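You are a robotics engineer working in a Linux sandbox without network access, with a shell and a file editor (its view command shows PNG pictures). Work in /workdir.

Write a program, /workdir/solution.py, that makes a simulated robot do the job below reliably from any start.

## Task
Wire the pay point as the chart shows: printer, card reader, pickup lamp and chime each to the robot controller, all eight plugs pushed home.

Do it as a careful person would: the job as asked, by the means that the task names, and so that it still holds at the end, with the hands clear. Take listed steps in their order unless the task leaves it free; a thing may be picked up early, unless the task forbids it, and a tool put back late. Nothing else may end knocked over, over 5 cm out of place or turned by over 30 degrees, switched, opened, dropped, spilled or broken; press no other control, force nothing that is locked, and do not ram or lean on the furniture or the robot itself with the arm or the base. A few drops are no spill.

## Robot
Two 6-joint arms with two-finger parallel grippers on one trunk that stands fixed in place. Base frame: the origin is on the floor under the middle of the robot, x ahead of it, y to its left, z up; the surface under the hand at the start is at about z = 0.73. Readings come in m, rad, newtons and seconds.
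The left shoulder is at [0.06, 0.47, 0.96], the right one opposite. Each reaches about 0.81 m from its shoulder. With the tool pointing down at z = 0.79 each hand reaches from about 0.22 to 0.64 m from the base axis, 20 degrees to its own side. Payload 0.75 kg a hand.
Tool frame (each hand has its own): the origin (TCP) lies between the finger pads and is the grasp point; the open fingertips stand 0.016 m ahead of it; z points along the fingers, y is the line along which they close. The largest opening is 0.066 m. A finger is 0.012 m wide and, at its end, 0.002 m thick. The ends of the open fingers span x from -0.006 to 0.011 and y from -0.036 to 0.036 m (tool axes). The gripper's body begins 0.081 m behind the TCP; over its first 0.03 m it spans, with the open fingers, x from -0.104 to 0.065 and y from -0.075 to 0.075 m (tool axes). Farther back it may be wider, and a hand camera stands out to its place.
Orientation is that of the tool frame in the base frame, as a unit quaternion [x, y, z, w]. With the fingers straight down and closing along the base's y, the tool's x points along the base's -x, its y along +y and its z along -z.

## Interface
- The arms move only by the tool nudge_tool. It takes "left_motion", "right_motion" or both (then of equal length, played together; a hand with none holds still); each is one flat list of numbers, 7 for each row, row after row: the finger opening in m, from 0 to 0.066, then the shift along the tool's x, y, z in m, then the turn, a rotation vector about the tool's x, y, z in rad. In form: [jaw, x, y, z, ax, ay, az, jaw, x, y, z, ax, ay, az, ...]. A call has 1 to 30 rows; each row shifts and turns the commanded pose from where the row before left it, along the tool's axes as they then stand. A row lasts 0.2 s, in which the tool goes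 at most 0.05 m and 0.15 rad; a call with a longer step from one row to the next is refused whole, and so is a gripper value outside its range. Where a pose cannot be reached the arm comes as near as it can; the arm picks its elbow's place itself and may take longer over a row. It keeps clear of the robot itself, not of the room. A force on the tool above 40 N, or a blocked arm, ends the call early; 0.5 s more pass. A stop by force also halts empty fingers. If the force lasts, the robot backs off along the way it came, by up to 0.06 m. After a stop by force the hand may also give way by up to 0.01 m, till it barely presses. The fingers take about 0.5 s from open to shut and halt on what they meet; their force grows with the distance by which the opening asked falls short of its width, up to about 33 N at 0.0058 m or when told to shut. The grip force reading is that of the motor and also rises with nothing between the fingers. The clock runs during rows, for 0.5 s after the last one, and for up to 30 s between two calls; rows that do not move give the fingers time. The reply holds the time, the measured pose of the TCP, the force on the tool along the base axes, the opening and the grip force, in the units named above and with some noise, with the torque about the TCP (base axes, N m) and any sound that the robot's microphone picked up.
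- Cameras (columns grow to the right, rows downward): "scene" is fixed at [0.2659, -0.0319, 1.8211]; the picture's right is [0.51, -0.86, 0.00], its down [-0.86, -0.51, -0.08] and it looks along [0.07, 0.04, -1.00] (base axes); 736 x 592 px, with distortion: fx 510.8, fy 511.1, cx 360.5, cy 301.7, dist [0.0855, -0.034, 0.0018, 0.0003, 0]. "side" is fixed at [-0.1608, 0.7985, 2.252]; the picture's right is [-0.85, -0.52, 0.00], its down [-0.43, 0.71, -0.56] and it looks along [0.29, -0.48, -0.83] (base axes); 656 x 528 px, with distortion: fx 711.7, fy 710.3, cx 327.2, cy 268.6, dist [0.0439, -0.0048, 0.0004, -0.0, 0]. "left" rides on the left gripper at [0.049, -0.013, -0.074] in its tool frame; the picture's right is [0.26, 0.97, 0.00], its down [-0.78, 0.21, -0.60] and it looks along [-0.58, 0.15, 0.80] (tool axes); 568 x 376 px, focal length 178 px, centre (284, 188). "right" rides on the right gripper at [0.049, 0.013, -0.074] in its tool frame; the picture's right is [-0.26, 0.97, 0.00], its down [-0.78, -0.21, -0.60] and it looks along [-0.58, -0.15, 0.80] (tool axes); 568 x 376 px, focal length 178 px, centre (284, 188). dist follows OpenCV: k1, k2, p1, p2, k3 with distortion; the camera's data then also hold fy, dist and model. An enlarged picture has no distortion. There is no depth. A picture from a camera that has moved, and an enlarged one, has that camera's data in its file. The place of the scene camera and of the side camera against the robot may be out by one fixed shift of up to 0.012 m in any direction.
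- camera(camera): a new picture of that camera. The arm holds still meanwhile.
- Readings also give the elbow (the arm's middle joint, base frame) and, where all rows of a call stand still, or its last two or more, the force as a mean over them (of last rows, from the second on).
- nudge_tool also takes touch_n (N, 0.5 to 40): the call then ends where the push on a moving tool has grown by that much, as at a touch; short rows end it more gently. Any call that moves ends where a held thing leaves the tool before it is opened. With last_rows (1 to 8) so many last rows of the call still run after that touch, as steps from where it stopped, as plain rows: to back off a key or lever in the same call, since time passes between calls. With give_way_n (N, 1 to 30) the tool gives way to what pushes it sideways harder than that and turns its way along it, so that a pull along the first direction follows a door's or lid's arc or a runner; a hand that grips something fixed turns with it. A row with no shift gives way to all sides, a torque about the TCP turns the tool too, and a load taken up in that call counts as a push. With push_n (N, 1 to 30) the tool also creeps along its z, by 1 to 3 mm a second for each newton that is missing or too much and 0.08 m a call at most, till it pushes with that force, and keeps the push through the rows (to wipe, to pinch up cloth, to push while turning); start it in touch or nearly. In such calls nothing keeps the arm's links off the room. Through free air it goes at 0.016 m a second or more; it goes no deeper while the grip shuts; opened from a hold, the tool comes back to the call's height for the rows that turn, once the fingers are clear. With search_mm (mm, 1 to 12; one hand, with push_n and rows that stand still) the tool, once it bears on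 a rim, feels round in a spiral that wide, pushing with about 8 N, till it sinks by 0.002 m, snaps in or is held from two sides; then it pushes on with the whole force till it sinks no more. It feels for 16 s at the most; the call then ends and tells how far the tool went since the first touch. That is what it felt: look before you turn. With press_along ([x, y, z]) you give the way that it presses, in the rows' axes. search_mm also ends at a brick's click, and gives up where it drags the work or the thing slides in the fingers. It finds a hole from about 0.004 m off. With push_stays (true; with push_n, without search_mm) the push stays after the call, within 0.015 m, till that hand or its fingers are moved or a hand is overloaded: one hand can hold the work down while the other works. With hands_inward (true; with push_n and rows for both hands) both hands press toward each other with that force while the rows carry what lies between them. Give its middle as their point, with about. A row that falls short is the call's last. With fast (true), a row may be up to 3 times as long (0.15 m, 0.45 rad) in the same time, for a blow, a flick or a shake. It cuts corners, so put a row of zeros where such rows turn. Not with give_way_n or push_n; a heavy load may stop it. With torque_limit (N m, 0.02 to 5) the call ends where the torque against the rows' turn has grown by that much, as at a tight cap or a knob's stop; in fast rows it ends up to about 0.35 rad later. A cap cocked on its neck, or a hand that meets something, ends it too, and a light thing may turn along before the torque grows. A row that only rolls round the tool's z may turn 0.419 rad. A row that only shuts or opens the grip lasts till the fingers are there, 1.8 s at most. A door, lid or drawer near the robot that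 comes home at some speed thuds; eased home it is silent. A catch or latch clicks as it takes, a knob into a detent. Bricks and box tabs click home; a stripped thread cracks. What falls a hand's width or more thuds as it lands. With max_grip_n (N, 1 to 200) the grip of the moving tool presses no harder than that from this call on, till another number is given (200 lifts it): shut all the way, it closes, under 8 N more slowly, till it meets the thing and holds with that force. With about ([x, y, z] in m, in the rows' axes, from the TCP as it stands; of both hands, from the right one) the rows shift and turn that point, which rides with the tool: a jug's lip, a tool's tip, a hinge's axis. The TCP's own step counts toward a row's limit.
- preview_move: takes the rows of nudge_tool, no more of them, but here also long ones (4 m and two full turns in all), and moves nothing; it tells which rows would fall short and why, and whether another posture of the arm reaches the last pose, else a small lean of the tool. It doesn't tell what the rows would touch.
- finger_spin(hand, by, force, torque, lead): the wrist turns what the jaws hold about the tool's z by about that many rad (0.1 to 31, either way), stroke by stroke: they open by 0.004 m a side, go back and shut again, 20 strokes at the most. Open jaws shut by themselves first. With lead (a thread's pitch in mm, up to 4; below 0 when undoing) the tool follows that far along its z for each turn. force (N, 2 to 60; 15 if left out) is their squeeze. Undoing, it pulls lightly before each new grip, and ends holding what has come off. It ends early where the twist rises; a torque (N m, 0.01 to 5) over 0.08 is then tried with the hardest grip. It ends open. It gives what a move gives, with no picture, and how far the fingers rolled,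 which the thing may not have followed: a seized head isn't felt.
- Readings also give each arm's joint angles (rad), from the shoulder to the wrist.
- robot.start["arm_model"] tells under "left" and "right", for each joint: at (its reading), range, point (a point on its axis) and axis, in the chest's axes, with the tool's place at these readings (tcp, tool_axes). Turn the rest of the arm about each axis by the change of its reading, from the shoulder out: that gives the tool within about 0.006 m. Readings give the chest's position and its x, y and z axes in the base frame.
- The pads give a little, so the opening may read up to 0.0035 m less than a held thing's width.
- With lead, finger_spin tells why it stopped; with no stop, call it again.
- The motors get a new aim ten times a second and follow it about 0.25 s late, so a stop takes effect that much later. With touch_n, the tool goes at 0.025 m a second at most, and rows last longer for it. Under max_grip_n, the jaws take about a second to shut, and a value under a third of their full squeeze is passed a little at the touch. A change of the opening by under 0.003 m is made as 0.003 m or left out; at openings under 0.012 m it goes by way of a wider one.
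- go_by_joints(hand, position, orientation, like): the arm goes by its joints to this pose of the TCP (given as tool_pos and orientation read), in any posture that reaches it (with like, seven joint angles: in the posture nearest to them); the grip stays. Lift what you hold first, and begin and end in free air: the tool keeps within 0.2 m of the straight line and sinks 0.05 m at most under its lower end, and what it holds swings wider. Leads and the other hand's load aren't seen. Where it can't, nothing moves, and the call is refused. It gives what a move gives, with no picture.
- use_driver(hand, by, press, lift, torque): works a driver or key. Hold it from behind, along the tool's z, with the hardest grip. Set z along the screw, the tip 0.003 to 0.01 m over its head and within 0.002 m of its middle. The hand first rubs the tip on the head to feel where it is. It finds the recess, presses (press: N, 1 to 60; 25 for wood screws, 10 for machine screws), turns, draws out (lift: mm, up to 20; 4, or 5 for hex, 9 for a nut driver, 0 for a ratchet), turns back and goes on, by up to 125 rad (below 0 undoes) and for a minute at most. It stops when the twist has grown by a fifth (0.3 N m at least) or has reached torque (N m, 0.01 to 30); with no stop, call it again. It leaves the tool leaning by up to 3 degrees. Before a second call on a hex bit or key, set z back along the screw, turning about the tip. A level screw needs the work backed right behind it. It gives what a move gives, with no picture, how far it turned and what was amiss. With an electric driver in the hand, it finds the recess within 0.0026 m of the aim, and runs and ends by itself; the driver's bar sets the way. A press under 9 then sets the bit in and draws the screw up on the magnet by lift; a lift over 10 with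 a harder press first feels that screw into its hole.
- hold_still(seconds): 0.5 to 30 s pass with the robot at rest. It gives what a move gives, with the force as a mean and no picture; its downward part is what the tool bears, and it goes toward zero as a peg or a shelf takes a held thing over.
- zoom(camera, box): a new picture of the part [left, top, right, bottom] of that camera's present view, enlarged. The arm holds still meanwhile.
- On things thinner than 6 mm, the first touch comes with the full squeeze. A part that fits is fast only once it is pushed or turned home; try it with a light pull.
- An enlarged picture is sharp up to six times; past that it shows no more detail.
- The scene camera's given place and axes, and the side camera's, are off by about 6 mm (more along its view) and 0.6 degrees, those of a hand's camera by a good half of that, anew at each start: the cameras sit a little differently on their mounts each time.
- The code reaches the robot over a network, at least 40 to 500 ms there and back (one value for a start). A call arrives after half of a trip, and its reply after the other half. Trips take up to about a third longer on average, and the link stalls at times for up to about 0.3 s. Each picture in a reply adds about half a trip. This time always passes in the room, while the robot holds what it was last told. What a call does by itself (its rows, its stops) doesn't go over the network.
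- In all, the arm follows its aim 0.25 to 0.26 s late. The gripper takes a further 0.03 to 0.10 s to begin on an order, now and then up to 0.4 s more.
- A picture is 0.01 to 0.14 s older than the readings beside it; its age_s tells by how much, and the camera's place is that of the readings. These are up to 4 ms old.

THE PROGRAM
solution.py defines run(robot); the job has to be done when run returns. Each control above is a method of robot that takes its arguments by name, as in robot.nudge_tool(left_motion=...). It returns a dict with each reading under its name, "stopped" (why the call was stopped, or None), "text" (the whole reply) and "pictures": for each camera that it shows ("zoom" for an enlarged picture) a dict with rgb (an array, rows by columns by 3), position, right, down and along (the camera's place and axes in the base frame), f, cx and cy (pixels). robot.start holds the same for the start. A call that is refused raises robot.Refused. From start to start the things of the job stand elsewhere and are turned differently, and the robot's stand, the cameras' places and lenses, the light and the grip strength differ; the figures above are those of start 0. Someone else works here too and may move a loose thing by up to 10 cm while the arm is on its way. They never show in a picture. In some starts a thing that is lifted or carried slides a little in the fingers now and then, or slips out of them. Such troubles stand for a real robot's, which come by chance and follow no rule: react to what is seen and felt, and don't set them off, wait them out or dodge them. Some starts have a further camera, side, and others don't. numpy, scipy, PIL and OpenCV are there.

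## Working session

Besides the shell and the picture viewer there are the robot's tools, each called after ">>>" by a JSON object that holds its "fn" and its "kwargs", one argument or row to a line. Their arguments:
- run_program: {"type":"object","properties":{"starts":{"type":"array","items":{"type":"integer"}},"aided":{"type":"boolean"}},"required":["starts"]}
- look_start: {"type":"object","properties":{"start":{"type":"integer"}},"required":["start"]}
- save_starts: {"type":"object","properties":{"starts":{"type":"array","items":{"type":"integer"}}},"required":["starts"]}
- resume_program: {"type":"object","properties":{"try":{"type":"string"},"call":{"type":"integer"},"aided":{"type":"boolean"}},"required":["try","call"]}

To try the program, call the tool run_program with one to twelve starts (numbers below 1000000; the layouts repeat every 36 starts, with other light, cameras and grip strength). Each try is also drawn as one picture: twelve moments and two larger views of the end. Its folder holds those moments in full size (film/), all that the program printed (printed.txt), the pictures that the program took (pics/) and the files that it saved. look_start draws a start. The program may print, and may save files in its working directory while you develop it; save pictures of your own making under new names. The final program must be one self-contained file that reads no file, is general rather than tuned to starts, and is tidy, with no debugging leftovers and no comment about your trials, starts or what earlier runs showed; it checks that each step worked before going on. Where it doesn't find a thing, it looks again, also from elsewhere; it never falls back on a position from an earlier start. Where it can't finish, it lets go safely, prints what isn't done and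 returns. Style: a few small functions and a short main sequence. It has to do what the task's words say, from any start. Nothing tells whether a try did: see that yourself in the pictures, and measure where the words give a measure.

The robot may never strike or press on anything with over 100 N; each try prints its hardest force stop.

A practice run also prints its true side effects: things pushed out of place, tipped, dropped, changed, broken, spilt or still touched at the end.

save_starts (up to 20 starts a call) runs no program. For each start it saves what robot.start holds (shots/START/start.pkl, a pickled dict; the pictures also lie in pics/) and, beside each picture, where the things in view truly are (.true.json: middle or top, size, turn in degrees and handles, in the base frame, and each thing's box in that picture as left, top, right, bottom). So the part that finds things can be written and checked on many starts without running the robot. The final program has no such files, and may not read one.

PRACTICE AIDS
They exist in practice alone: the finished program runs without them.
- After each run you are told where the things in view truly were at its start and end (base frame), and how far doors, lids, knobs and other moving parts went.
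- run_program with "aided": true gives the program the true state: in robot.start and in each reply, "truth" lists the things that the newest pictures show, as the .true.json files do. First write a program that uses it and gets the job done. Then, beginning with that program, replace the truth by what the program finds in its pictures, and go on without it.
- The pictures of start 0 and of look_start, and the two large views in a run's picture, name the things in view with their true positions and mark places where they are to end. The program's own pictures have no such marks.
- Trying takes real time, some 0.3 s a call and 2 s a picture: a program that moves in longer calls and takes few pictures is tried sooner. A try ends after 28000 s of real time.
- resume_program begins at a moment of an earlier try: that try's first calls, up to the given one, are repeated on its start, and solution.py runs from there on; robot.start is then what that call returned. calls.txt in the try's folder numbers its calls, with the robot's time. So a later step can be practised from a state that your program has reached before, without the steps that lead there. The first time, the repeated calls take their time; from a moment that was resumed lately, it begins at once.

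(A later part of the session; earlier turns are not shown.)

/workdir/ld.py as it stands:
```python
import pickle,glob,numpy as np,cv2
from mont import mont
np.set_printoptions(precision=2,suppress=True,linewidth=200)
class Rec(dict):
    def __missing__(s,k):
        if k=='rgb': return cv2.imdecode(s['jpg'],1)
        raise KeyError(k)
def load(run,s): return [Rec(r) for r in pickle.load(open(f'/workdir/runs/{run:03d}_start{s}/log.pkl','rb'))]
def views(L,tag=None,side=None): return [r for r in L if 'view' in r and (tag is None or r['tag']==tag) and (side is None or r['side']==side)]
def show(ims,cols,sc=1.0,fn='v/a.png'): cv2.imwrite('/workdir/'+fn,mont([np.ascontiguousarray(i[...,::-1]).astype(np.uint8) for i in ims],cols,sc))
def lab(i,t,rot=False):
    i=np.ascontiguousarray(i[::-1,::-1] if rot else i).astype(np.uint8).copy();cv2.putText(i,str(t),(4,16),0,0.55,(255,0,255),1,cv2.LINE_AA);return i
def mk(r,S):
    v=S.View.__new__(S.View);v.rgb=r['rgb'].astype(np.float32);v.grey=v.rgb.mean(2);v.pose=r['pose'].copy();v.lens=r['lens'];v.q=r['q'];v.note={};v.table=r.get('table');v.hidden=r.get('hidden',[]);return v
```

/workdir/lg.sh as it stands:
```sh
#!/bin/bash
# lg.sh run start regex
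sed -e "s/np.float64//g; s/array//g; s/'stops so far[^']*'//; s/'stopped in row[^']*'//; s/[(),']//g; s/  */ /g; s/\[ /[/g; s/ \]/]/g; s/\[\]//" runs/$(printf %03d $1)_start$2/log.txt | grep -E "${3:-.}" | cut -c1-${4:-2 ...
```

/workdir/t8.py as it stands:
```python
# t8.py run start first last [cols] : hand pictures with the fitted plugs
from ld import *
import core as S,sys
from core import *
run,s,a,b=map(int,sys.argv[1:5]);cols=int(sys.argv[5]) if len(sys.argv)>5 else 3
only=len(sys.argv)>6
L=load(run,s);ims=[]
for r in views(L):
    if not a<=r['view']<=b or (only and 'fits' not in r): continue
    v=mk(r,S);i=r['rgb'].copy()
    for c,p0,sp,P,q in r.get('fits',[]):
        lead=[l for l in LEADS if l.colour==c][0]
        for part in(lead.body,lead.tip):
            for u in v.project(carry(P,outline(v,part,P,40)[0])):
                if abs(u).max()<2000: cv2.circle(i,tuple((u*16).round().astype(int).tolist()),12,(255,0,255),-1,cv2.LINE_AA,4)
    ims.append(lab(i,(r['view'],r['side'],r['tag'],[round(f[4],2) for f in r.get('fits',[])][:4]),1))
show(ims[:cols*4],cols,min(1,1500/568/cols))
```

>>> {"fn": "run_program", "kwargs": {
  "starts": [39,43,52,57,59,64,66,68,56,58,63,37],
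  "aided": true
}}

```text
start 39: the program ran to its end; ended at 1212 s after 614 calls; force stops 0; side effects: none; picture: runs/014_start39/film.png
truly, at the start (base frame, m): blue lead middle [0.364, 0.023, 0.733]; blue plug middle [0.49, -0.037, 0.737], turned -80.0 degrees; blue plug middle [0.461, 0.124, 0.737], turned -80.0 degrees; white lead middle [0.311, 0.278, 0.733]; white plug middle [0.433, 0.213, 0.736], turned -82.0 degrees; white plug middle [0.409, 0.376, 0.736], turned -82.0 degrees; red lead middle [0.48, -0.356, 0.733]; red plug middle [0.607, -0.299, 0.736], turned -99.0 degrees; red plug middle [0.572, -0.459, 0.736], turned -103.0 degrees; green lead middle [0.319, -0.182, 0.733]; green plug middle [0.434, -0.101, 0.736], turned -90.0 degrees; green plug middle [0.433, -0.265, 0.736], turned -90.0 degrees; wiring chart middle [0.763, -0.141, 0.863], turned -87.0 degrees
truly, at the end (base frame, m): blue lead middle [0.429, 0.124, 0.75]; blue plug middle [0.526, 0.027, 0.772], turned -88.0 degrees; blue plug middle [0.525, 0.27, 0.772], turned -85.0 degrees; white lead middle [0.415, 0.058, 0.748]; white plug middle [0.524, -0.024, 0.771], turned -90.0 degrees; white plug middle [0.524, 0.14, 0.772], turned -90.0 degrees; red lead middle [0.415, -0.159, 0.75]; red plug middle [0.524, -0.077, 0.772], turned -87.0 degrees; red plug middle [0.524, -0.24, 0.772], turned -90.0 degrees; green lead middle [0.424, -0.246, 0.749]; green plug middle [0.527, -0.128, 0.772], turned -90.0 degrees; green plug middle [0.527, -0.365, 0.772], turned -90.0 degrees
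All eight plugs are home. 12 steps 1 troubles

start 43: the program ran to its end; ended at 1258 s after 660 calls; force stops 0; side effects: none; picture: runs/014_start43/film.png
truly, at the start (base frame, m): blue lead middle [0.372, -0.017, 0.733]; blue plug middle [0.486, -0.098, 0.737], turned -90.0 degrees; blue plug middle [0.486, 0.066, 0.737], turned -87.0 degrees; white lead middle [0.279, 0.321, 0.733]; white plug middle [0.324, 0.19, 0.736], turned -125.0 degrees; white plug middle [0.417, 0.324, 0.736], turned -125.0 degrees; red lead middle [0.434, -0.403, 0.733]; red plug middle [0.509, -0.287, 0.736], turned -69.0 degrees; red plug middle [0.568, -0.44, 0.736], turned -69.0 degrees; green lead middle [0.354, -0.07, 0.733]; green plug middle [0.459, 0.015, 0.736], turned -87.0 degrees; green plug middle [0.478, -0.147, 0.736], turned -89.0 degrees
truly, at the end (base frame, m): blue lead middle [0.428, 0.14, 0.746]; blue plug middle [0.526, 0.028, 0.772], turned -90.0 degrees; blue plug middle [0.526, 0.272, 0.772], turned -90.0 degrees; white lead middle [0.416, 0.054, 0.75]; white plug middle [0.523, -0.026, 0.773], turned -85.0 degrees; white plug middle [0.523, 0.14, 0.772], turned -90.0 degrees; red lead middle [0.416, -0.156, 0.751]; red plug middle [0.525, -0.24, 0.772], turned 90.0 degrees; red plug middle [0.524, -0.076, 0.772], turned 90.0 degrees; green lead middle [0.424, -0.245, 0.748]; green plug middle [0.527, -0.128, 0.772], turned -90.0 degrees; green plug middle [0.526, -0.365, 0.772], turned -90.0 degrees
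All eight plugs are home. 16 steps 0 troubles

start 52: the program ran to its end; ended at 1954 s after 819 calls; force stops 0; side effects: none; picture: runs/014_start52/film.png
truly, at the start (base frame, m): blue lead middle [0.318, 0.027, 0.733]; blue plug middle [0.452, -0.015, 0.737], turned -72.0 degrees; blue plug middle [0.4, 0.141, 0.737], turned -72.0 degrees; white lead middle [0.397, 0.227, 0.733]; white plug middle [0.54, 0.198, 0.736], turned -61.0 degrees; white plug middle [0.461, 0.342, 0.736], turned -61.0 degrees; red lead middle [0.425, -0.188, 0.734]; red plug middle [0.565, -0.179, 0.736], turned -124.0 degrees; red plug middle [0.461, -0.332, 0.736], turned -133.0 degrees; green lead middle [0.379, -0.192, 0.733]; green plug middle [0.48, -0.095, 0.736], turned -82.0 degrees; green plug middle [0.503, -0.257, 0.736], turned -82.0 degrees
truly, at the end (base frame, m): blue lead middle [0.424, 0.153, 0.748]; blue plug middle [0.525, 0.029, 0.772], turned -94.0 degrees; blue plug middle [0.526, 0.272, 0.772], turned -89.0 degrees; white lead middle [0.468, 0.053, 0.749]; white plug middle [0.524, 0.14, 0.772], turned -90.0 degrees; white plug middle [0.523, -0.023, 0.772], turned -92.0 degrees; red lead middle [0.415, -0.158, 0.749]; red plug middle [0.524, -0.077, 0.772], turned -87.0 degrees; red plug middle [0.524, -0.24, 0.772], turned -90.0 degrees; green lead middle [0.425, -0.246, 0.749]; green plug middle [0.527, -0.128, 0.772], turned -90.0 degrees; green plug middle [0.527, -0.365, 0.772], turned -90.0 degrees
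All eight plugs are home. 23 steps 4 troubles

start 57: the program ran to its end; ended at 1464 s after 780 calls; force stops 0; side effects: none; picture: runs/014_start57/film.png
truly, at the start (base frame, m): blue lead middle [0.301, -0.016, 0.733]; blue plug middle [0.4, -0.121, 0.737], turned -99.0 degrees; blue plug middle [0.424, 0.048, 0.737], turned -99.0 degrees; white lead middle [0.41, 0.318, 0.733]; white plug middle [0.482, 0.2, 0.736], turned -112.0 degrees; white plug middle [0.544, 0.351, 0.736], turned -112.0 degrees; red lead middle [0.425, -0.208, 0.733]; red plug middle [0.562, -0.181, 0.736], turned -115.0 degrees; red plug middle [0.491, -0.329, 0.736], turned -116.0 degrees; green lead middle [0.334, -0.194, 0.734]; green plug middle [0.41, -0.071, 0.736], turned -64.0 degrees; green plug middle [0.467, -0.224, 0.736], turned -68.0 degrees
truly, at the end (base frame, m): blue lead middle [0.435, 0.117, 0.755]; blue plug middle [0.525, 0.027, 0.772], turned -87.0 degrees; blue plug middle [0.527, 0.272, 0.772], turned -90.0 degrees; white lead middle [0.42, 0.086, 0.747]; white plug middle [0.523, -0.024, 0.772], turned -88.0 degrees; white plug middle [0.524, 0.141, 0.772], turned -94.0 degrees; red lead middle [0.416, -0.161, 0.747]; red plug middle [0.524, -0.076, 0.772], turned -90.0 degrees; red plug middle [0.524, -0.24, 0.771], turned -91.0 degrees; green lead middle [0.425, -0.238, 0.749]; green plug middle [0.527, -0.128, 0.772], turned -90.0 degrees; green plug middle [0.527, -0.365, 0.772], turned -90.0 degrees
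All eight plugs are home. 18 steps 0 troubles

start 59: the program ran to its end; ended at 1230 s after 561 calls; force stops 0; side effects: none; picture: runs/014_start59/film.png
truly, at the start (base frame, m): blue lead middle [0.362, -0.098, 0.733]; blue plug middle [0.501, -0.114, 0.737], turned -61.0 degrees; blue plug middle [0.421, 0.029, 0.737], turned -61.0 degrees; white lead middle [0.396, 0.306, 0.733]; white plug middle [0.484, 0.199, 0.736], turned -104.0 degrees; white plug middle [0.524, 0.358, 0.736], turned -104.0 degrees; red lead middle [0.493, -0.355, 0.733]; red plug middle [0.581, -0.444, 0.736], turned -107.0 degrees; green lead middle [0.319, -0.172, 0.734]; green plug middle [0.396, -0.055, 0.736], turned -68.0 degrees; green plug middle [0.455, -0.207, 0.736], turned -69.0 degrees
truly, at the end (base frame, m): blue lead middle [0.423, 0.147, 0.749]; blue plug middle [0.526, 0.029, 0.773], turned -94.0 degrees; blue plug middle [0.526, 0.272, 0.772], turned -90.0 degrees; white lead middle [0.423, 0.085, 0.749]; white plug middle [0.524, -0.024, 0.772], turned -90.0 degrees; white plug middle [0.524, 0.141, 0.772], turned -93.0 degrees; red lead middle [0.425, -0.195, 0.75]; red plug middle [0.525, -0.076, 0.772], turned -89.0 degrees; red plug middle [0.525, -0.24, 0.772], turned -90.0 degrees; green lead middle [0.423, -0.24, 0.748]; green plug middle [0.527, -0.128, 0.772], turned -90.0 degrees; green plug middle [0.527, -0.365, 0.772], turned -90.0 degrees
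All eight plugs are home. 12 steps 0 troubles

start 64: the program ran to its end; ended at 1073 s after 573 calls; force stops 0; side effects: none; picture: runs/014_start64/film.png
truly, at the start (base frame, m): blue lead middle [0.374, 0.0, 0.733]; blue plug middle [0.5, -0.061, 0.737], turned -80.0 degrees; blue plug middle [0.471, 0.1, 0.737], turned -80.0 degrees; white lead middle [0.294, 0.261, 0.733]; white plug middle [0.421, 0.206, 0.736], turned -77.0 degrees; white plug middle [0.384, 0.366, 0.736], turned -77.0 degrees; red lead middle [0.416, -0.298, 0.733]; red plug middle [0.556, -0.297, 0.736], turned -124.0 degrees; red plug middle [0.46, -0.429, 0.736], turned -125.0 degrees; green lead middle [0.323, -0.193, 0.733]; green plug middle [0.423, -0.093, 0.736], turned -80.0 degrees; green plug middle [0.45, -0.276, 0.736], turned -93.0 degrees
truly, at the end (base frame, m): blue lead middle [0.429, 0.123, 0.751]; blue plug middle [0.526, 0.027, 0.773], turned -88.0 degrees; blue plug middle [0.525, 0.27, 0.772], turned -85.0 degrees; white lead middle [0.416, 0.059, 0.75]; white plug middle [0.524, -0.025, 0.772], turned -87.0 degrees; white plug middle [0.524, 0.141, 0.772], turned -92.0 degrees; red lead middle [0.423, -0.185, 0.753]; red plug middle [0.524, -0.076, 0.773], turned -94.0 degrees; red plug middle [0.524, -0.24, 0.771], turned -90.0 degrees; green lead middle [0.424, -0.235, 0.749]; green plug middle [0.526, -0.128, 0.772], turned -90.0 degrees; green plug middle [0.527, -0.365, 0.772], turned -90.0 degrees
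All eight plugs are home. 13 steps 0 troubles

start 66: the program ran to its end; ended at 2028 s after 972 calls; force stops 0; side effects: none; picture: runs/014_start66/film.png
truly, at the start (base frame, m): blue lead middle [0.328, 0.048, 0.734]; blue plug middle [0.436, -0.042, 0.737], turned -94.0 degrees; blue plug middle [0.447, 0.122, 0.737], turned -94.0 degrees; white lead middle [0.324, 0.309, 0.733]; white plug middle [0.421, 0.21, 0.736], turned -99.0 degrees; white plug middle [0.447, 0.372, 0.736], turned -99.0 degrees; red lead middle [0.437, -0.415, 0.733]; red plug middle [0.507, -0.295, 0.736], turned -67.0 degrees; red plug middle [0.572, -0.446, 0.736], turned -67.0 degrees; green lead middle [0.344, -0.032, 0.733]; green plug middle [0.475, 0.018, 0.736], turned -105.0 degrees; green plug middle [0.433, -0.141, 0.736], turned -105.0 degrees
truly, at the end (base frame, m): blue lead middle [0.436, 0.128, 0.748]; blue plug middle [0.526, 0.028, 0.772], turned -89.0 degrees; blue plug middle [0.526, 0.271, 0.772], turned -87.0 degrees; white lead middle [0.415, 0.06, 0.75]; white plug middle [0.524, -0.024, 0.772], turned -90.0 degrees; white plug middle [0.524, 0.141, 0.772], turned -91.0 degrees; red lead middle [0.412, -0.155, 0.748]; red plug middle [0.525, -0.076, 0.771], turned -90.0 degrees; red plug middle [0.524, -0.239, 0.771], turned -92.0 degrees; green lead middle [0.425, -0.222, 0.751]; green plug middle [0.527, -0.129, 0.772], turned -89.0 degrees; green plug middle [0.524, -0.365, 0.772], turned -90.0 degrees
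All eight plugs are home. 26 steps 10 troubles

start 68: the program ran to its end; ended at 1148 s after 613 calls; force stops 0; side effects: none; picture: runs/014_start68/film.png
truly, at the start (base frame, m): blue lead middle [0.353, -0.026, 0.733]; blue plug middle [0.436, -0.14, 0.737], turned -108.0 degrees; blue plug middle [0.486, 0.017, 0.737], turned -108.0 degrees; white lead middle [0.323, 0.311, 0.733]; white plug middle [0.393, 0.191, 0.736], turned -114.0 degrees; white plug middle [0.458, 0.341, 0.736], turned -114.0 degrees; red lead middle [0.426, -0.393, 0.733]; red plug middle [0.529, -0.3, 0.736], turned -85.0 degrees; red plug middle [0.545, -0.463, 0.736], turned -85.0 degrees; green lead middle [0.33, -0.145, 0.734]; green plug middle [0.455, -0.081, 0.736], turned -99.0 degrees; green plug middle [0.43, -0.243, 0.736], turned -99.0 degrees
truly, at the end (base frame, m): blue lead middle [0.424, 0.148, 0.748]; blue plug middle [0.526, 0.028, 0.772], turned -91.0 degrees; blue plug middle [0.526, 0.272, 0.772], turned -89.0 degrees; white lead middle [0.416, 0.058, 0.75]; white plug middle [0.524, -0.025, 0.772], turned -88.0 degrees; white plug middle [0.524, 0.14, 0.772], turned -90.0 degrees; red lead middle [0.415, -0.161, 0.747]; red plug middle [0.525, -0.076, 0.771], turned -91.0 degrees; red plug middle [0.525, -0.24, 0.772], turned -90.0 degrees; green lead middle [0.425, -0.229, 0.748]; green plug middle [0.527, -0.128, 0.772], turned -90.0 degrees; green plug middle [0.527, -0.365, 0.772], turned -91.0 degrees
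All eight plugs are home. 14 steps 0 troubles

start 56: the program ran to its end; ended at 1078 s after 589 calls; force stops 0; side effects: none; picture: runs/014_start56/film.png
truly, at the start (base frame, m): blue lead middle [0.356, 0.068, 0.733]; blue plug middle [0.462, -0.023, 0.737], turned -95.0 degrees; blue plug middle [0.476, 0.14, 0.737], turned -95.0 degrees; white lead middle [0.309, 0.257, 0.733]; white plug middle [0.438, 0.206, 0.736], turned -75.0 degrees; white plug middle [0.396, 0.364, 0.736], turned -75.0 degrees; red lead middle [0.294, -0.307, 0.733]; red plug middle [0.401, -0.219, 0.736], turned -87.0 degrees; red plug middle [0.41, -0.383, 0.736], turned -87.0 degrees; green lead middle [0.34, -0.045, 0.734]; green plug middle [0.465, 0.019, 0.736], turned -99.0 degrees; green plug middle [0.44, -0.143, 0.736], turned -99.0 degrees; wiring chart middle [0.755, -0.054, 0.863], turned -93.0 degrees
truly, at the end (base frame, m): blue lead middle [0.431, 0.119, 0.75]; blue plug middle [0.526, 0.027, 0.772], turned -86.0 degrees; blue plug middle [0.525, 0.27, 0.772], turned -85.0 degrees; white lead middle [0.415, 0.057, 0.749]; white plug middle [0.524, -0.025, 0.772], turned -88.0 degrees; white plug middle [0.524, 0.14, 0.771], turned -89.0 degrees; red lead middle [0.417, -0.158, 0.749]; red plug middle [0.524, -0.076, 0.773], turned -90.0 degrees; red plug middle [0.524, -0.24, 0.772], turned -90.0 degrees; green lead middle [0.424, -0.246, 0.748]; green plug middle [0.527, -0.128, 0.772], turned -90.0 degrees; green plug middle [0.527, -0.365, 0.772], turned -90.0 degrees
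All eight plugs are home. 13 steps 0 troubles

start 58: the program ran to its end; ended at 1285 s after 614 calls; force stops 0; side effects: none; picture: runs/014_start58/film.png
truly, at the start (base frame, m): blue lead middle [0.386, 0.195, 0.733]; blue plug middle [0.51, 0.13, 0.737], turned -82.0 degrees; blue plug middle [0.488, 0.292, 0.737], turned -82.0 degrees; white lead middle [0.374, 0.286, 0.734]; white plug middle [0.483, 0.2, 0.736], turned -94.0 degrees; white plug middle [0.49, 0.356, 0.736], turned -94.0 degrees; red lead middle [0.324, -0.146, 0.733]; red plug middle [0.449, -0.085, 0.736], turned -100.0 degrees; red plug middle [0.419, -0.247, 0.736], turned -100.0 degrees; green lead middle [0.274, 0.04, 0.733]; green plug middle [0.362, 0.152, 0.736], turned -73.0 degrees; green plug middle [0.405, -0.012, 0.736], turned -76.0 degrees
truly, at the end (base frame, m): blue lead middle [0.423, 0.244, 0.751]; blue plug middle [0.526, 0.128, 0.772], turned -90.0 degrees; blue plug middle [0.526, 0.371, 0.772], turned -87.0 degrees; white lead middle [0.414, 0.151, 0.747]; white plug middle [0.524, 0.076, 0.772], turned -90.0 degrees; white plug middle [0.523, 0.238, 0.771], turned -84.0 degrees; red lead middle [0.427, -0.1, 0.749]; red plug middle [0.523, 0.023, 0.772], turned -88.0 degrees; red plug middle [0.523, -0.141, 0.772], turned -88.0 degrees; green lead middle [0.429, -0.121, 0.749]; green plug middle [0.527, -0.028, 0.772], turned -91.0 degrees; green plug middle [0.527, -0.265, 0.772], turned -91.0 degrees
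All eight plugs are home. 13 steps 1 troubles

start 63: the program ran to its end; ended at 2346 s after 1245 calls; force stops 0; side effects: none; picture: runs/014_start63/film.png
truly, at the start (base frame, m): blue lead middle [0.383, -0.031, 0.733]; blue plug middle [0.507, -0.095, 0.737], turned -82.0 degrees; blue plug middle [0.483, 0.067, 0.737], turned -82.0 degrees; white lead middle [0.341, 0.155, 0.733]; white plug middle [0.479, 0.143, 0.736], turned -59.0 degrees; white plug middle [0.394, 0.283, 0.736], turned -59.0 degrees; red lead middle [0.252, -0.152, 0.734]; red plug middle [0.39, -0.137, 0.736], turned -120.0 degrees; red plug middle [0.307, -0.278, 0.736], turned -120.0 degrees; green lead middle [0.347, -0.125, 0.733]; green plug middle [0.457, -0.038, 0.736], turned -87.0 degrees; green plug middle [0.465, -0.201, 0.736], turned -87.0 degrees
truly, at the end (base frame, m): blue lead middle [0.37, 0.226, 0.743]; blue plug middle [0.365, 0.076, 0.739], turned -166.0 degrees; blue plug middle [0.527, 0.322, 0.772], turned -90.0 degrees; white lead middle [0.341, 0.147, 0.734]; white plug middle [0.382, -0.002, 0.736], turned -148.0 degrees; white plug middle [0.44, 0.137, 0.738], turned -113.0 degrees; red lead middle [0.416, -0.11, 0.748]; red plug middle [0.525, -0.026, 0.771], turned -90.0 degrees; red plug middle [0.525, -0.19, 0.772], turned -90.0 degrees; green lead middle [0.431, -0.175, 0.748]; green plug middle [0.527, -0.078, 0.772], turned -91.0 degrees; green plug middle [0.527, -0.315, 0.772], turned -91.0 degrees
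Not plugged in: reader DATA, controller NET, controller PAY. 39 steps 12 troubles

start 37: the program ran to its end; ended at 1973 s after 1018 calls; force stops 1, the hardest at 41 N; side effects: none; picture: runs/014_start37/film.png
truly, at the start (base frame, m): blue lead middle [0.402, 0.011, 0.733]; blue plug middle [0.502, -0.075, 0.737], turned -93.0 degrees; blue plug middle [0.511, 0.089, 0.737], turned -93.0 degrees; white lead middle [0.355, 0.365, 0.733]; white plug middle [0.397, 0.233, 0.736], turned -126.0 degrees; white plug middle [0.494, 0.366, 0.736], turned -126.0 degrees; red lead middle [0.289, -0.31, 0.733]; red plug middle [0.379, -0.205, 0.736], turned -77.0 degrees; red plug middle [0.416, -0.365, 0.736], turned -77.0 degrees; green lead middle [0.29, -0.073, 0.733]; green plug middle [0.36, 0.049, 0.736], turned -66.0 degrees; green plug middle [0.428, -0.1, 0.736], turned -66.0 degrees
truly, at the end (base frame, m): blue lead middle [0.431, 0.154, 0.747]; blue plug middle [0.525, 0.029, 0.773], turned -94.0 degrees; blue plug middle [0.526, 0.272, 0.772], turned -89.0 degrees; white lead middle [0.418, 0.061, 0.752]; white plug middle [0.523, 0.141, 0.772], turned 86.0 degrees; red lead middle [0.447, -0.164, 0.757]; red plug middle [0.524, -0.24, 0.772], turned -90.0 degrees; red plug middle [0.524, -0.076, 0.771], turned -87.0 degrees; green lead middle [0.435, -0.231, 0.757]; green plug middle [0.526, -0.128, 0.772], turned -90.0 degrees; green plug middle [0.527, -0.365, 0.772], turned -90.0 degrees
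All eight plugs are home. 24 steps 2 troubles
```

```bash
cd /workdir; ./lg.sh 14 63 '=====|SURVEY|DRAW|Starting|force|pop|thud|left the' 150 | cut -c1-150 | head -90
```

```text
SURVEY n27 b:-19 -92 9-43 69 8 g:-62 -200 2-70 -37 2 w:-48 151 31-134 293 32 r:-220 -287 -30-137 -146 -30
===== plug_in n27 t66 left white -134 293 32 reader DATA tilt 32 q [0.68 0.67 1.66 -0.8 0.47 1.29]
SURVEY n76 b:-19 -93 8-43 69 8 g:-71 -37 3-62 -200 3 w:-48 152 35 r:-220 -287 -30-137 -146 -30
===== plug_in n76 t153 left white -48 152 35 controller PAY tilt 32 q [0.91 1.04 0.91 -0.58 0.89 1.16]
SURVEY n126 b:-19 -92 9-43 69 8 g:-70 -38 4-62 -201 3 w: r:-220 -288 -30-137 -145 -30C
===== plug_in n126 t261 right green -62 -201 3 chime IN tilt 22 q [0.38 0.57 1.79 -0.32 0.46 0.67]
SURVEY n179 b:-43 69 8-19 -93 7 g:-72 -35 25 w: r:-220 -287 -30-131 -150 -22
===== plug_in n179 t335 right red -220 -287 -30 lamp POWER tilt 22 q [0.62 0.72 1.49 -0.37 0.67 0.91]
SURVEY n229 b:-43 70 8-19 -93 7 g:-72 -35 28 w: r:-126 -149 -24
===== plug_in n229 t420 right green -72 -35 28 controller SOUND tilt 22 q [0.79 0.96 1.01 -0.33 0.95 0.98]
SURVEY n280 b:-19 -93 8C-43 69 8 g: w: r:-91 -135 -8C
DRAW blue -19 -93 8
===== tug n280 t506 right -82 -104 -170 [-0.12 0.06 0.]
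SURVEY n306 b:-46 70 22-146 -16 41 g: w: r:-86 -94 -2C
Starting over with this step: there is no place to hand the blue plug over.
SURVEY n314 b:-146 -17 40-46 70 21 g: w: r:-86 -94 -1C
===== relay n314 t583 right blue -146 -17 40 -165 18 0 tilt 10
SURVEY n342 b:-60 64 28C-161 31 52 g: w: r:-58 -87 -1C
===== plug_in n342 t646 left blue -161 31 52 controller NET tilt 22 q [0.8 0.94 1.06 -0.37 0.88 0.95]
Starting over with this step: the blue plug is not where it was seen.
SURVEY n358 b:-60 64 29-160 29 52 g: w: r:-58 -87 0C
===== plug_in n358 t675 left blue -60 64 29 printer NET tilt 22 q [0.38 0.54 1.84 -0.37 0.39 0.64]
SURVEY n411 b:-142 -79 -132C g: w: r:-32 -65 8C
DRAW red -32 -65 8
===== tug n411 t775 right -96 -74 180 [-0.12 -0.06 0.]
SURVEY n435 b:-138 -73 -131C g: w: r:-157 -128 2
DRAW blue -138 -73 -131
===== tug n435 t815 right -120 -52 -140 [-0.04 0.06 0.]
Starting over with this step: the fingers do not hold the cable alone.
SURVEY n453 b:-137 -73 -136C g: w: r:-157 -128 2
DRAW blue -137 -73 -136
===== tug n453 t863 left -98 -2 120 [-0.12 0.06 0.]
SURVEY n478 b:-247 -14 -138 g: w: r:-157 -128 2
===== plug_in n478 t913 right red -157 -128 2 controller LAMP tilt 32 q [0.89 1.06 0.86 -0.54 0.94 1.18]
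SURVEY n523 b:-247 -14 -138 g: w: r:
===== plug_in n523 t999 left blue -247 -14 -138 controller NET tilt 22 q [0.8 0.94 1.06 -0.37 0.88 0.96]
Starting over with this step: the blue plug has slid in the fingers.
SURVEY n562 b:-74 57 -39 g: w: r:
===== plug_in n562 t1058 left blue -74 57 -39 controller NET tilt 22 q [0.8 0.94 1.06 -0.37 0.88 0.96]
Starting over with this step: the blue plug has slid in the fingers.
SURVEY n592 b:-79 65 -30 g: w: r:
===== plug_in n592 t1109 left blue -79 65 -30 controller NET tilt 22 q [0.8 0.94 1.06 -0.37 0.88 0.96]
Starting over with this step: the blue plug has slid in the fingers.
SURVEY n620 b:-73 64 -32 g: w: r:
===== plug_in n620 t1155 left blue -73 64 -32 controller NET tilt 22 q [0.8 0.94 1.06 -0.37 0.88 0.96]
Starting over with this step: the blue plug has slid in the fingers.
SURVEY n649 b:-68 67 -34 g: w: r:
===== plug_in n649 t1203 left blue -68 67 -34 controller NET tilt 22 q [0.8 0.94 1.06 -0.37 0.88 0.96]
Starting over with this step: the blue plug has slid in the fingers.
SURVEY n678 b:-76 76 -30 g: w: r:
DRAW blue -76 76 -30
===== tug n678 t1251 left -99 87 160 [-0.04 0. 0.]
Starting over with this step: the fingers do not hold the cable alone.
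SURVEY n697 b:-67 76 -36 g: w: r:
===== plug_in n697 t1290 left blue -67 76 -36 controller NET tilt 22 q [0.8 0.94 1.05 -0.37 0.89 0.96]
Starting over with this step: the blue plug has slid in the fingers.
SURVEY n726 b:-73 80 -22 g: w: r:
DRAW blue -73 80 -22
===== tug n726 t1340 left -141 223 -100 [-0.04 0. 0.]
 HEARD 738 nudge_tool [heard: pop]
SURVEY n752 b:-39 294 -20-49 65 -21 g: w: r:
===== relay n765 t1423 left blue -39 294 -20 -95 233 0 tilt 10
SURVEY n792 b:-89 228 -43-51 65 -19 g: w: r:
===== relay n792 t1463 left blue -89 228 -43 -95 233 0 tilt 10
SURVEY n819 b:-51 65 -24-89 225 -43 g: w: r:
DRAW blue -89 225 -43
===== tug n819 t1514 left -132 261 160 [-0.04 0. 0.]
SURVEY n840 b:-95 253 -28-51 64 -17 g: w: r:
===== relay n840 t1559 left blue -95 253 -28 -95 233 0 tilt 10
SURVEY n865 b:-51 65 -17-86 226 -39 g: w: r:
DRAW blue -86 226 -39
===== tug n865 t1609 left -159 265 180 [-0.04 0. 0.]
SURVEY n888 b:-51 65 -23-86 261 -23 g: w: r:
===== relay n888 t1655 left blue -86 261 -23 -95 233 0 tilt 10
SURVEY n917 b:-51 64 -23-97 225 -42 g: w: r:
DRAW blue -97 225 -42
===== tug n917 t1709 left -186 262 -170 [-0.04 0. 0.]
SURVEY n938 b:-51 64 -28-122 277 -13 g: w: r:
===== relay n938 t1756 left blue -122 277 -13 -95 233 0 tilt 10
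SURVEY n964 b:-50 63 -21-98 225 -39 g: w: r:
DRAW blue -98 225 -39
===== tug n964 t1807 left -207 259 -130 [-0.04 0. 0.]
SURVEY n988 b:-50 63 -32-127 266 -21 g: w: r:
===== relay n988 t1859 left blue -127 266 -21 -95 233 0 tilt 10
SURVEY n1014 b:-49 63 -18-92 222 -33 g: w: r:
DRAW blue -92 222 -33
===== tug n1014 t1911 left -216 232 -110 [-0.04 0. 0.]
SURVEY n1039 b:-50 61 -24-102 259 -20 g: w: r:
===== plug_in n1039 t1962 left blue -50 61 -24 controller NET tilt 22 q [0.8 0.94 1.06 -0.37 0.88 0.96]
Starting over with this step: the blue plug has slid in the fingers.
```

```bash
cd /workdir && python t10.py 14 63:0,63:5,63:7,63:8,63:10,63:13,63:15,63:24 >/dev/null; cp v/a.png v/b.png; python t8.py 14 63 524 600 4 only
```

```text
(no output)
```

View /workdir/v/b.png

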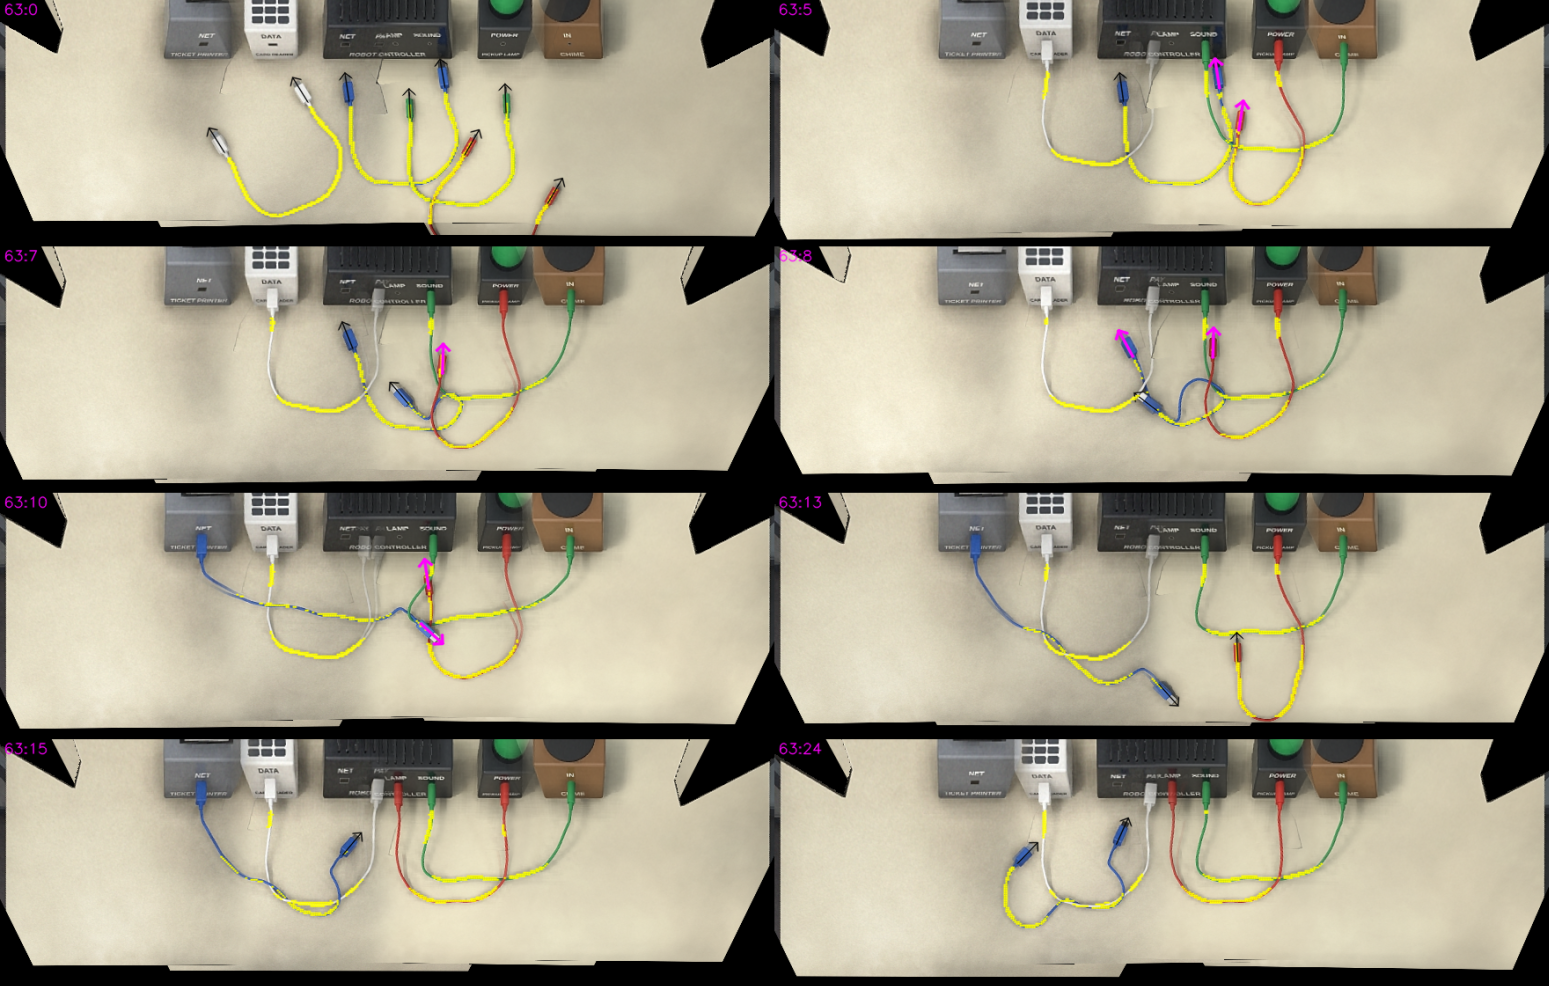

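View /workdir/v/a.png

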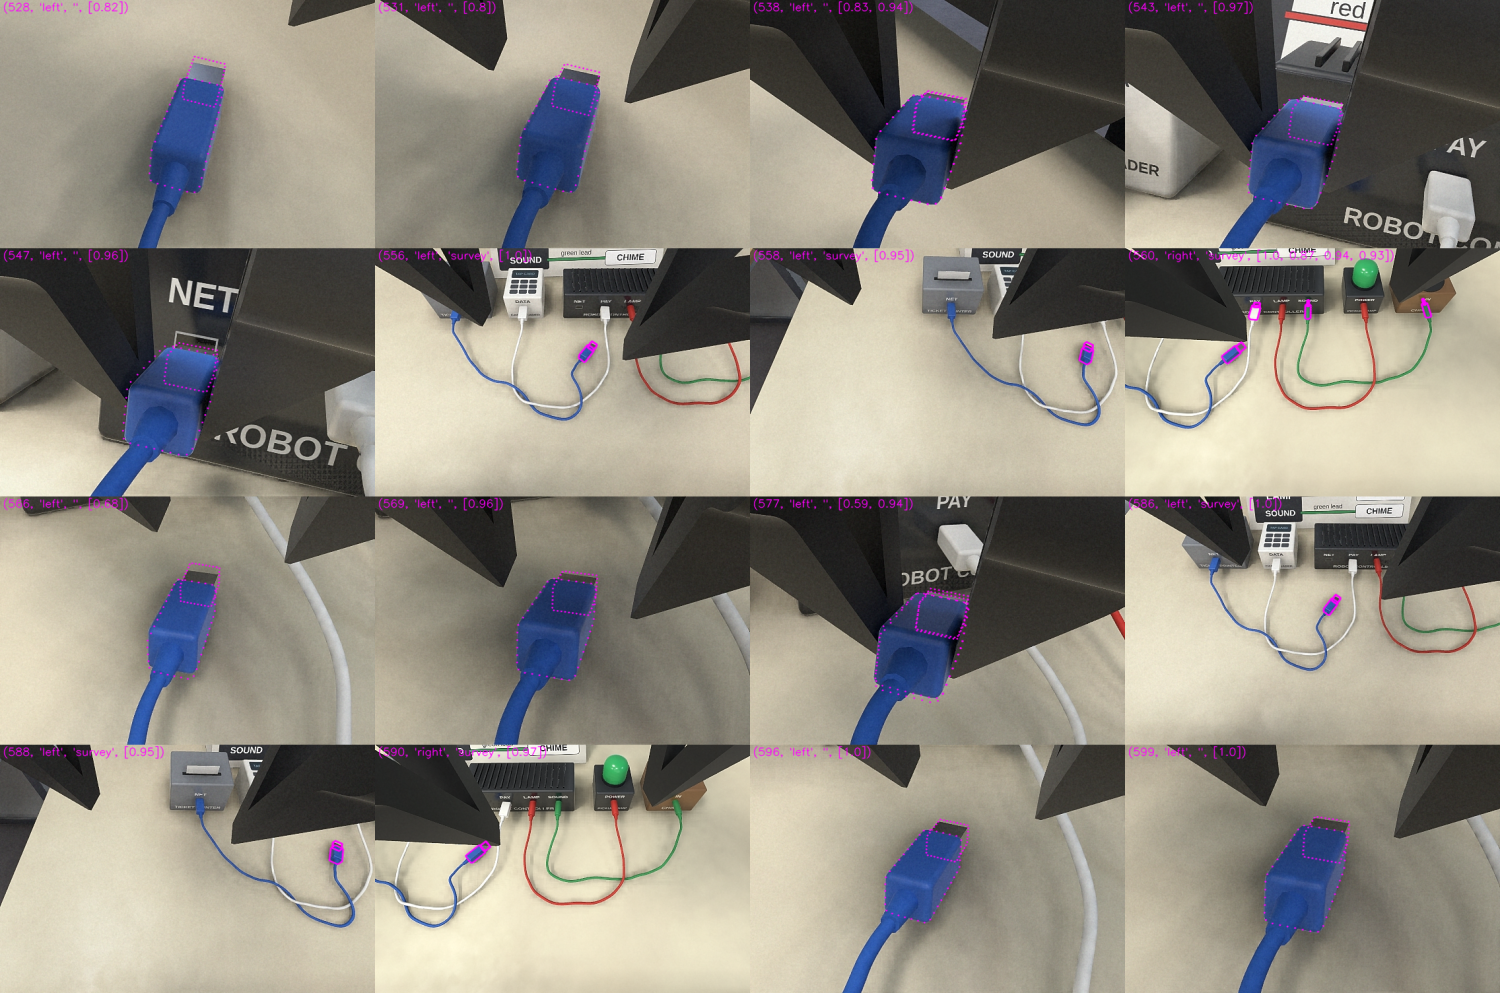

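```bash
cd /workdir && ./lg.sh 14 63 '.' 150 | awk '/plug_in n523/,/SURVEY n649/' | grep -E 'fit .* blue|looked|=====' | grep -v 'fit 5[5-6][068]' | cut -c1-140 | head -30; for s in 66 52; do echo "### $s"; ./lg.sh 14 $s '=====|SURVEY|DRAW|Starting|force|pop|thud|left the' 150 | sed 's/ q \[.*//; s/Starting over with this step/!!/; s/=====//; s/controller/c/' | cut -c1-130; done
```

```text
===== plug_in n523 t999 left blue -247 -14 -138 controller NET tilt 22 q [0.8 0.94 1.06 -0.37 0.88 0.96]
 fit 528 blue 0.82 [2.8 0.8 -2.1 34.8 72.5 40.3]
 fit 531 blue 0.80 [-0.3 -0.5 0.6 -13. 62.5 5.4]
 fit 538 blue 0.83 [-3.1 0.2 2. -1. 203.6 6.7]
 fit 538 blue 0.94 [-3.6 0.3 2.1 -0.9 216.4 19.]
 looked n538 tip [-255.46 -69.46 30.46] rot [253. 136. -2334.] F [-0.4 -0.8 -1.6] w 13.8 slip [-3.6 2.1 216.4]
 fit 543 blue 0.97 [-0.3 0. -0. 0.1 0.4 -0.5]
 looked n543 tip [-54.45 -0.5 40.47] rot [1. -6. 1.] F [-0.5 -0.4 0.6] w 13.8 slip [-3.9 2.2 216.9]
 fit 547 blue 0.96 [-0.1 0. 0. 0.1 4.2 -0.5]
===== plug_in n562 t1058 left blue -74 57 -39 controller NET tilt 22 q [0.8 0.94 1.06 -0.37 0.88 0.96]
 fit 569 blue 0.96 [-1.1 -0.1 -0.1 -23. 161.3 21.5]
 fit 577 blue 0.59 [-1.1 0.4 0.4 -0.3 202.4 1.8]
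 fit 577 blue 0.94 [-2. 0.2 0.7 5.9 269.9 9.2]
===== plug_in n592 t1109 left blue -79 65 -30 controller NET tilt 22 q [0.8 0.94 1.06 -0.37 0.88 0.96]
 fit 596 blue 1.00 [-2.6 0.9 0.7 -54.9 190.5 -72.3]
 fit 599 blue 1.00 [-0.4 -0.1 0.3 2.7 17.9 8.8]
 fit 606 blue 0.41 [-0.3 0. -0.4 -0.7 26.2 0.2]
 fit 606 blue 0.90 [0.3 -0. -1.7 -3.8 280.6 -9.6]
===== plug_in n620 t1155 left blue -73 64 -32 controller NET tilt 22 q [0.8 0.94 1.06 -0.37 0.88 0.96]
 fit 624 blue 1.00 [-2.3 1.1 0.7 -68.4 212.9 -63.3]
 fit 627 blue 1.00 [-0.1 -0. 0. -7.7 7. 2.2]
 fit 635 blue 0.56 [0.1 0.5 0.2 1.5 95.5 -2.9]
 fit 635 blue 0.90 [-1.6 0.2 0.5 7.1 265.8 8.6]
### 66
SURVEY n28 b:-90 7 -4-79 171 -4 g:-94 -94 -14-52 66 -15 w:-76 421 -9-103 260 -9 r:-18 -240 2446 -392 23
DRAW red -18 -240 24
 tug n28 t62 right -72 -262 -160 [-0.08 0. 0.]
SURVEY n52 b:-90 6 -4-79 171 -4 g:-94 -94 -14-52 65 -14 w:-77 421 -8-103 260 -8 r:-95 -239 3145 -392 22
DRAW red 45 -392 22
 tug n52 t117 right -72 -445 -160 [-0.12 0. 0.]
SURVEY n75 b:-90 7 -4-79 171 -4 g:-94 -94 -14-52 65 -14 w:-77 421 -9-103 260 -7 r:-95 -240 25-65 -405 13
 plug_in n75 t171 left blue -79 171 -4 printer NET tilt 22
SURVEY n125 b:-93 9 -51 g:-94 -94 -15-52 65 -15 w:-77 421 -8-102 257 -9 r:-65 -406 13-95 -240 26
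 relay n125 t265 left green -52 65 -15 -165 11 0 tilt 22
SURVEY n155 b:-138 25 -56 g:-100 -94 -27-161 -6 -43 w:-77 421 -8-103 260 -8 r:-95 -239 26-65 -405 13
 plug_in n155 t330 left blue -138 25 -56 c NET tilt 32
SURVEY n211 b: g:-104 -92 -36-85 -31 -49 w:-76 421 -9-103 260 -8 r:-95 -240 26-65 -405 13
 plug_in n211 t451 right green -104 -92 -36 chime IN tilt 22
SURVEY n263 b: g: w:-76 421 -8-103 260 -7 r:-65 -405 13-95 -240 26
 relay n266 t556 right red -95 -240 26 -130 -26 0 tilt 10
SURVEY n295 b: g: w:-77 421 -9-103 260 -7 r:-100 -355 -49-127 -11 25
 plug_in n298 t624 right red -100 -355 -49 lamp POWER tilt 22
SURVEY n338 b: g: w:-77 421 -8-103 260 -8 r:-127 -11 24
 plug_in n341 t720 right red -127 -11 24 c LAMP tilt 22
SURVEY n390 b: g: w:-76 421 -9-103 259 -8 r:
 relay n393 t818 left white -103 259 -8 -130 26 0 tilt 22
SURVEY n420 b: g: w:-123 343 50-123 18 -18 r:
 plug_in n423 t877 left white -123 343 50 reader DATA tilt 32
SURVEY n474 b: g: w:-123 17 -19 r:
 plug_in n477 t1009 right white -123 17 -19 c PAY tilt 38
SURVEY n527 b: g: w: r:
DRAW green None
 tug n530 t1120 right -75 -62 100 [-0.12 0. 0.]
!!: the fingers do not hold the cable alone.
SURVEY n550 b: g: w: r:
DRAW green None
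 tug n553 t1170 right -73 -92 90 [-0.08 0. 0.]
!!: the fingers do not hold the cable alone.
SURVEY n572 b: g: w: r:
DRAW green None
 tug n575 t1221 right -70 -122 90 [-0.08 0. 0.]
!!: the fingers do not hold the cable alone.
SURVEY n594 b: g: w: r:
DRAW green None
 tug n597 t1272 right -70 -149 90 [-0.08 0. 0.]
!!: the fingers do not hold the cable alone.
SURVEY n615 b: g: w: r:
DRAW green None
 tug n618 t1319 right -78 -62 100 [-0.12 0. 0.]
!!: the fingers do not hold the cable alone.
SURVEY n638 b: g: w: r:
DRAW green None
 tug n641 t1369 right -70 -119 90 [-0.08 0. 0.]
!!: the fingers do not hold the cable alone.
SURVEY n660 b: g: w: r:
DRAW green None
 tug n663 t1418 right -54 -272 110 [-0.12 0. 0.]
!!: the fingers do not hold the cable alone.
SURVEY n681 b: g: w: r:
DRAW green None
 tug n684 t1464 right -70 -85 100 [-0.08 0. 0.]
!!: the fingers do not hold the cable alone.
SURVEY n705 b: g:-31 86 59C w: r:
DRAW green -31 86 59
 tug n705 t1502 right -70 -149 90 [-0.12 -0.06 0.]
!!: the fingers do not hold the cable alone.
SURVEY n724 b: g: w: r:
DRAW green None
 tug n727 t1565 right -75 -62 100 [-0.12 0. 0.]
 HEARD 744 nudge_tool [heard: pop]
SURVEY n754 b: g:-188 42 98 w: r:-99 -5 1
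 plug_in n764 t1642 right green -188 42 98 c SOUND tilt 22
SURVEY n816 b: g: w: r:-6 10 72
DRAW red -6 10 72
 tug n816 t1727 right -153 -118 -100 [-0.12 0.06 0.]
 HEARD 828 nudge_tool [heard: pop]
!!: the right hand was stopped: stopped in row 13 right hand: the arm was blocked; the commanded pose is now the measured on
SURVEY n841 b: g:-65 -62 16C w: r:-20 -39 17
 plug_in n852 t1811 right red -20 -39 17 c LAMP tilt 22
SURVEY n897 b: g:-76 -90 22 w: r:
 plug_in n897 t1886 right green -76 -90 22 c SOUND tilt 22
### 52
SURVEY n29 b:-75 39 17-127 196 18 g:-47 -44 7C-25 -207 7 w:13 256 28-66 402 30 r:-68 -293 -4337 -139 -33
DRAW white 13 256 28
 tug n29 t80 left -72 214 -160 [-0.12 0.06 0.]
SURVEY n52 b:-76 39 18-127 196 17 g:-25 -208 7-47 -43 7C w:-64 396 7-94 302 22 r:-68 -294 -4337 -139 -33
DRAW red 37 -139 -33
 tug n52 t144 right -120 -70 -150 [-0.12 0. 0.]
SURVEY n77 b:-75 39 18-127 196 18 g:-24 -207 7-47 -43 8 w:-65 396 7-94 303 22 r:-63 -98 -15-91 -264 -33
 plug_in n77 t206 left blue -127 196 18 printer NET tilt 22
SURVEY n127 b:-77 39 -40 g:-47 -44 7-24 -207 7 w:-65 397 7-94 303 23 r:-91 -265 -33-63 -99 -15
 plug_in n127 t299 left blue -77 39 -40 c NET tilt 32
SURVEY n193 b: g:-24 -208 7-47 -43 7 w:-64 396 6-94 302 21C r:-63 -98 -15-91 -264 -33
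 plug_in n193 t449 right green -47 -43 7 c SOUND tilt 22
SURVEY n243 b: g:-25 -208 7 w:-64 396 6-94 302 22C r:-90 -262 -16-16 -112 -15
DRAW red -16 -112 -15
 tug n243 t542 right -64 -100 170 [-0.08 0. 0.]
SURVEY n266 b: g:-25 -208 6 w:-65 396 6-94 302 21C r:-90 -262 -15-90 -108 -12
 plug_in n266 t602 right red -90 -108 -12 c LAMP tilt 22
SURVEY n317 b: g:-24 -207 7 w:-65 396 5-94 303 22C r:-90 -263 -26
 plug_in n317 t712 right green -24 -207 7 chime IN tilt 26
SURVEY n365 b: g: w:-65 396 6-94 302 21C r:-94 -264 -26
 plug_in n365 t813 right red -94 -264 -26 lamp POWER tilt 22
SURVEY n407 b: g: w:-65 396 6-94 302 19C r:
 relay n407 t922 left white -65 396 6 -95 191 0 tilt 10
SURVEY n435 b: g: w:-95 186 -3-113 298 77C r:
 relay n435 t975 left white -95 186 -3 -130 26 0 tilt 22
SURVEY n464 b: g: w:-133 22 -30-127 292 77C r:
 plug_in n464 t1056 right white -133 22 -30 c PAY tilt 38
SURVEY n513 b: g: w:-127 292 78C r:
DRAW white -127 292 78
 tug n513 t1179 left -126 216 110 [-0.12 -0.06 0.]
SURVEY n538 b: g: w:-259 195 140 r:
 relay n538 t1225 left white -259 195 140 -95 191 0 tilt 10
SURVEY n568 b: g: w:-89 147 -141 r:
 relay n568 t1302 left white -89 147 -141 -95 191 0 tilt 10
!!: the white plug is not where it was seen.
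SURVEY n584 b: g: w:-89 146 -141 r:
 relay n584 t1348 left white -89 146 -141 -95 191 0 tilt 10
!!: the white plug is not where it was seen.
SURVEY n600 b: g: w:-89 146 -141 r:
DRAW white -89 146 -141
 tug n600 t1393 left -54 169 -140 [-0.04 0. 0.]
SURVEY n625 b: g: w:-117 126 -126 r:
 relay n625 t1453 left white -117 126 -126 -95 191 0 tilt 10
!!: the white plug is not where it was seen.
SURVEY n644 b: g: w:-117 127 -127 r:
DRAW white -117 127 -127
 tug n644 t1504 left -90 157 -120 [0. 0.06 0.]
SURVEY n668 b: g: w:-117 173 -140-122 162 -136 r:
 relay n674 t1562 left white -117 173 -140 -95 191 0 tilt 10
!!: the white plug is not where it was seen.
SURVEY n691 b: g: w:-118 173 -141 r:
DRAW white -118 173 -141
 tug n691 t1629 left -81 199 -140 [0. 0.06 0.]
SURVEY n715 b: g: w: r:
DRAW white None
 tug n721 t1688 left -102 130 -110 [0. 0.06 0.]
SURVEY n746 b: g: w:-103 117 -98 r:
 plug_in n746 t1769 left white -103 117 -98 reader DATA tilt 32
```

```bash
cd /workdir && python t10.py 14 66:3,66:4,66:5,66:6,66:13,66:21,66:23,66:24 >/dev/null; cp v/a.png v/b.png; python t10.py 14 52:3,52:9,52:10,52:12,52:13,52:14,52:15,52:22 > /dev/null
```

```text
(no output)
```

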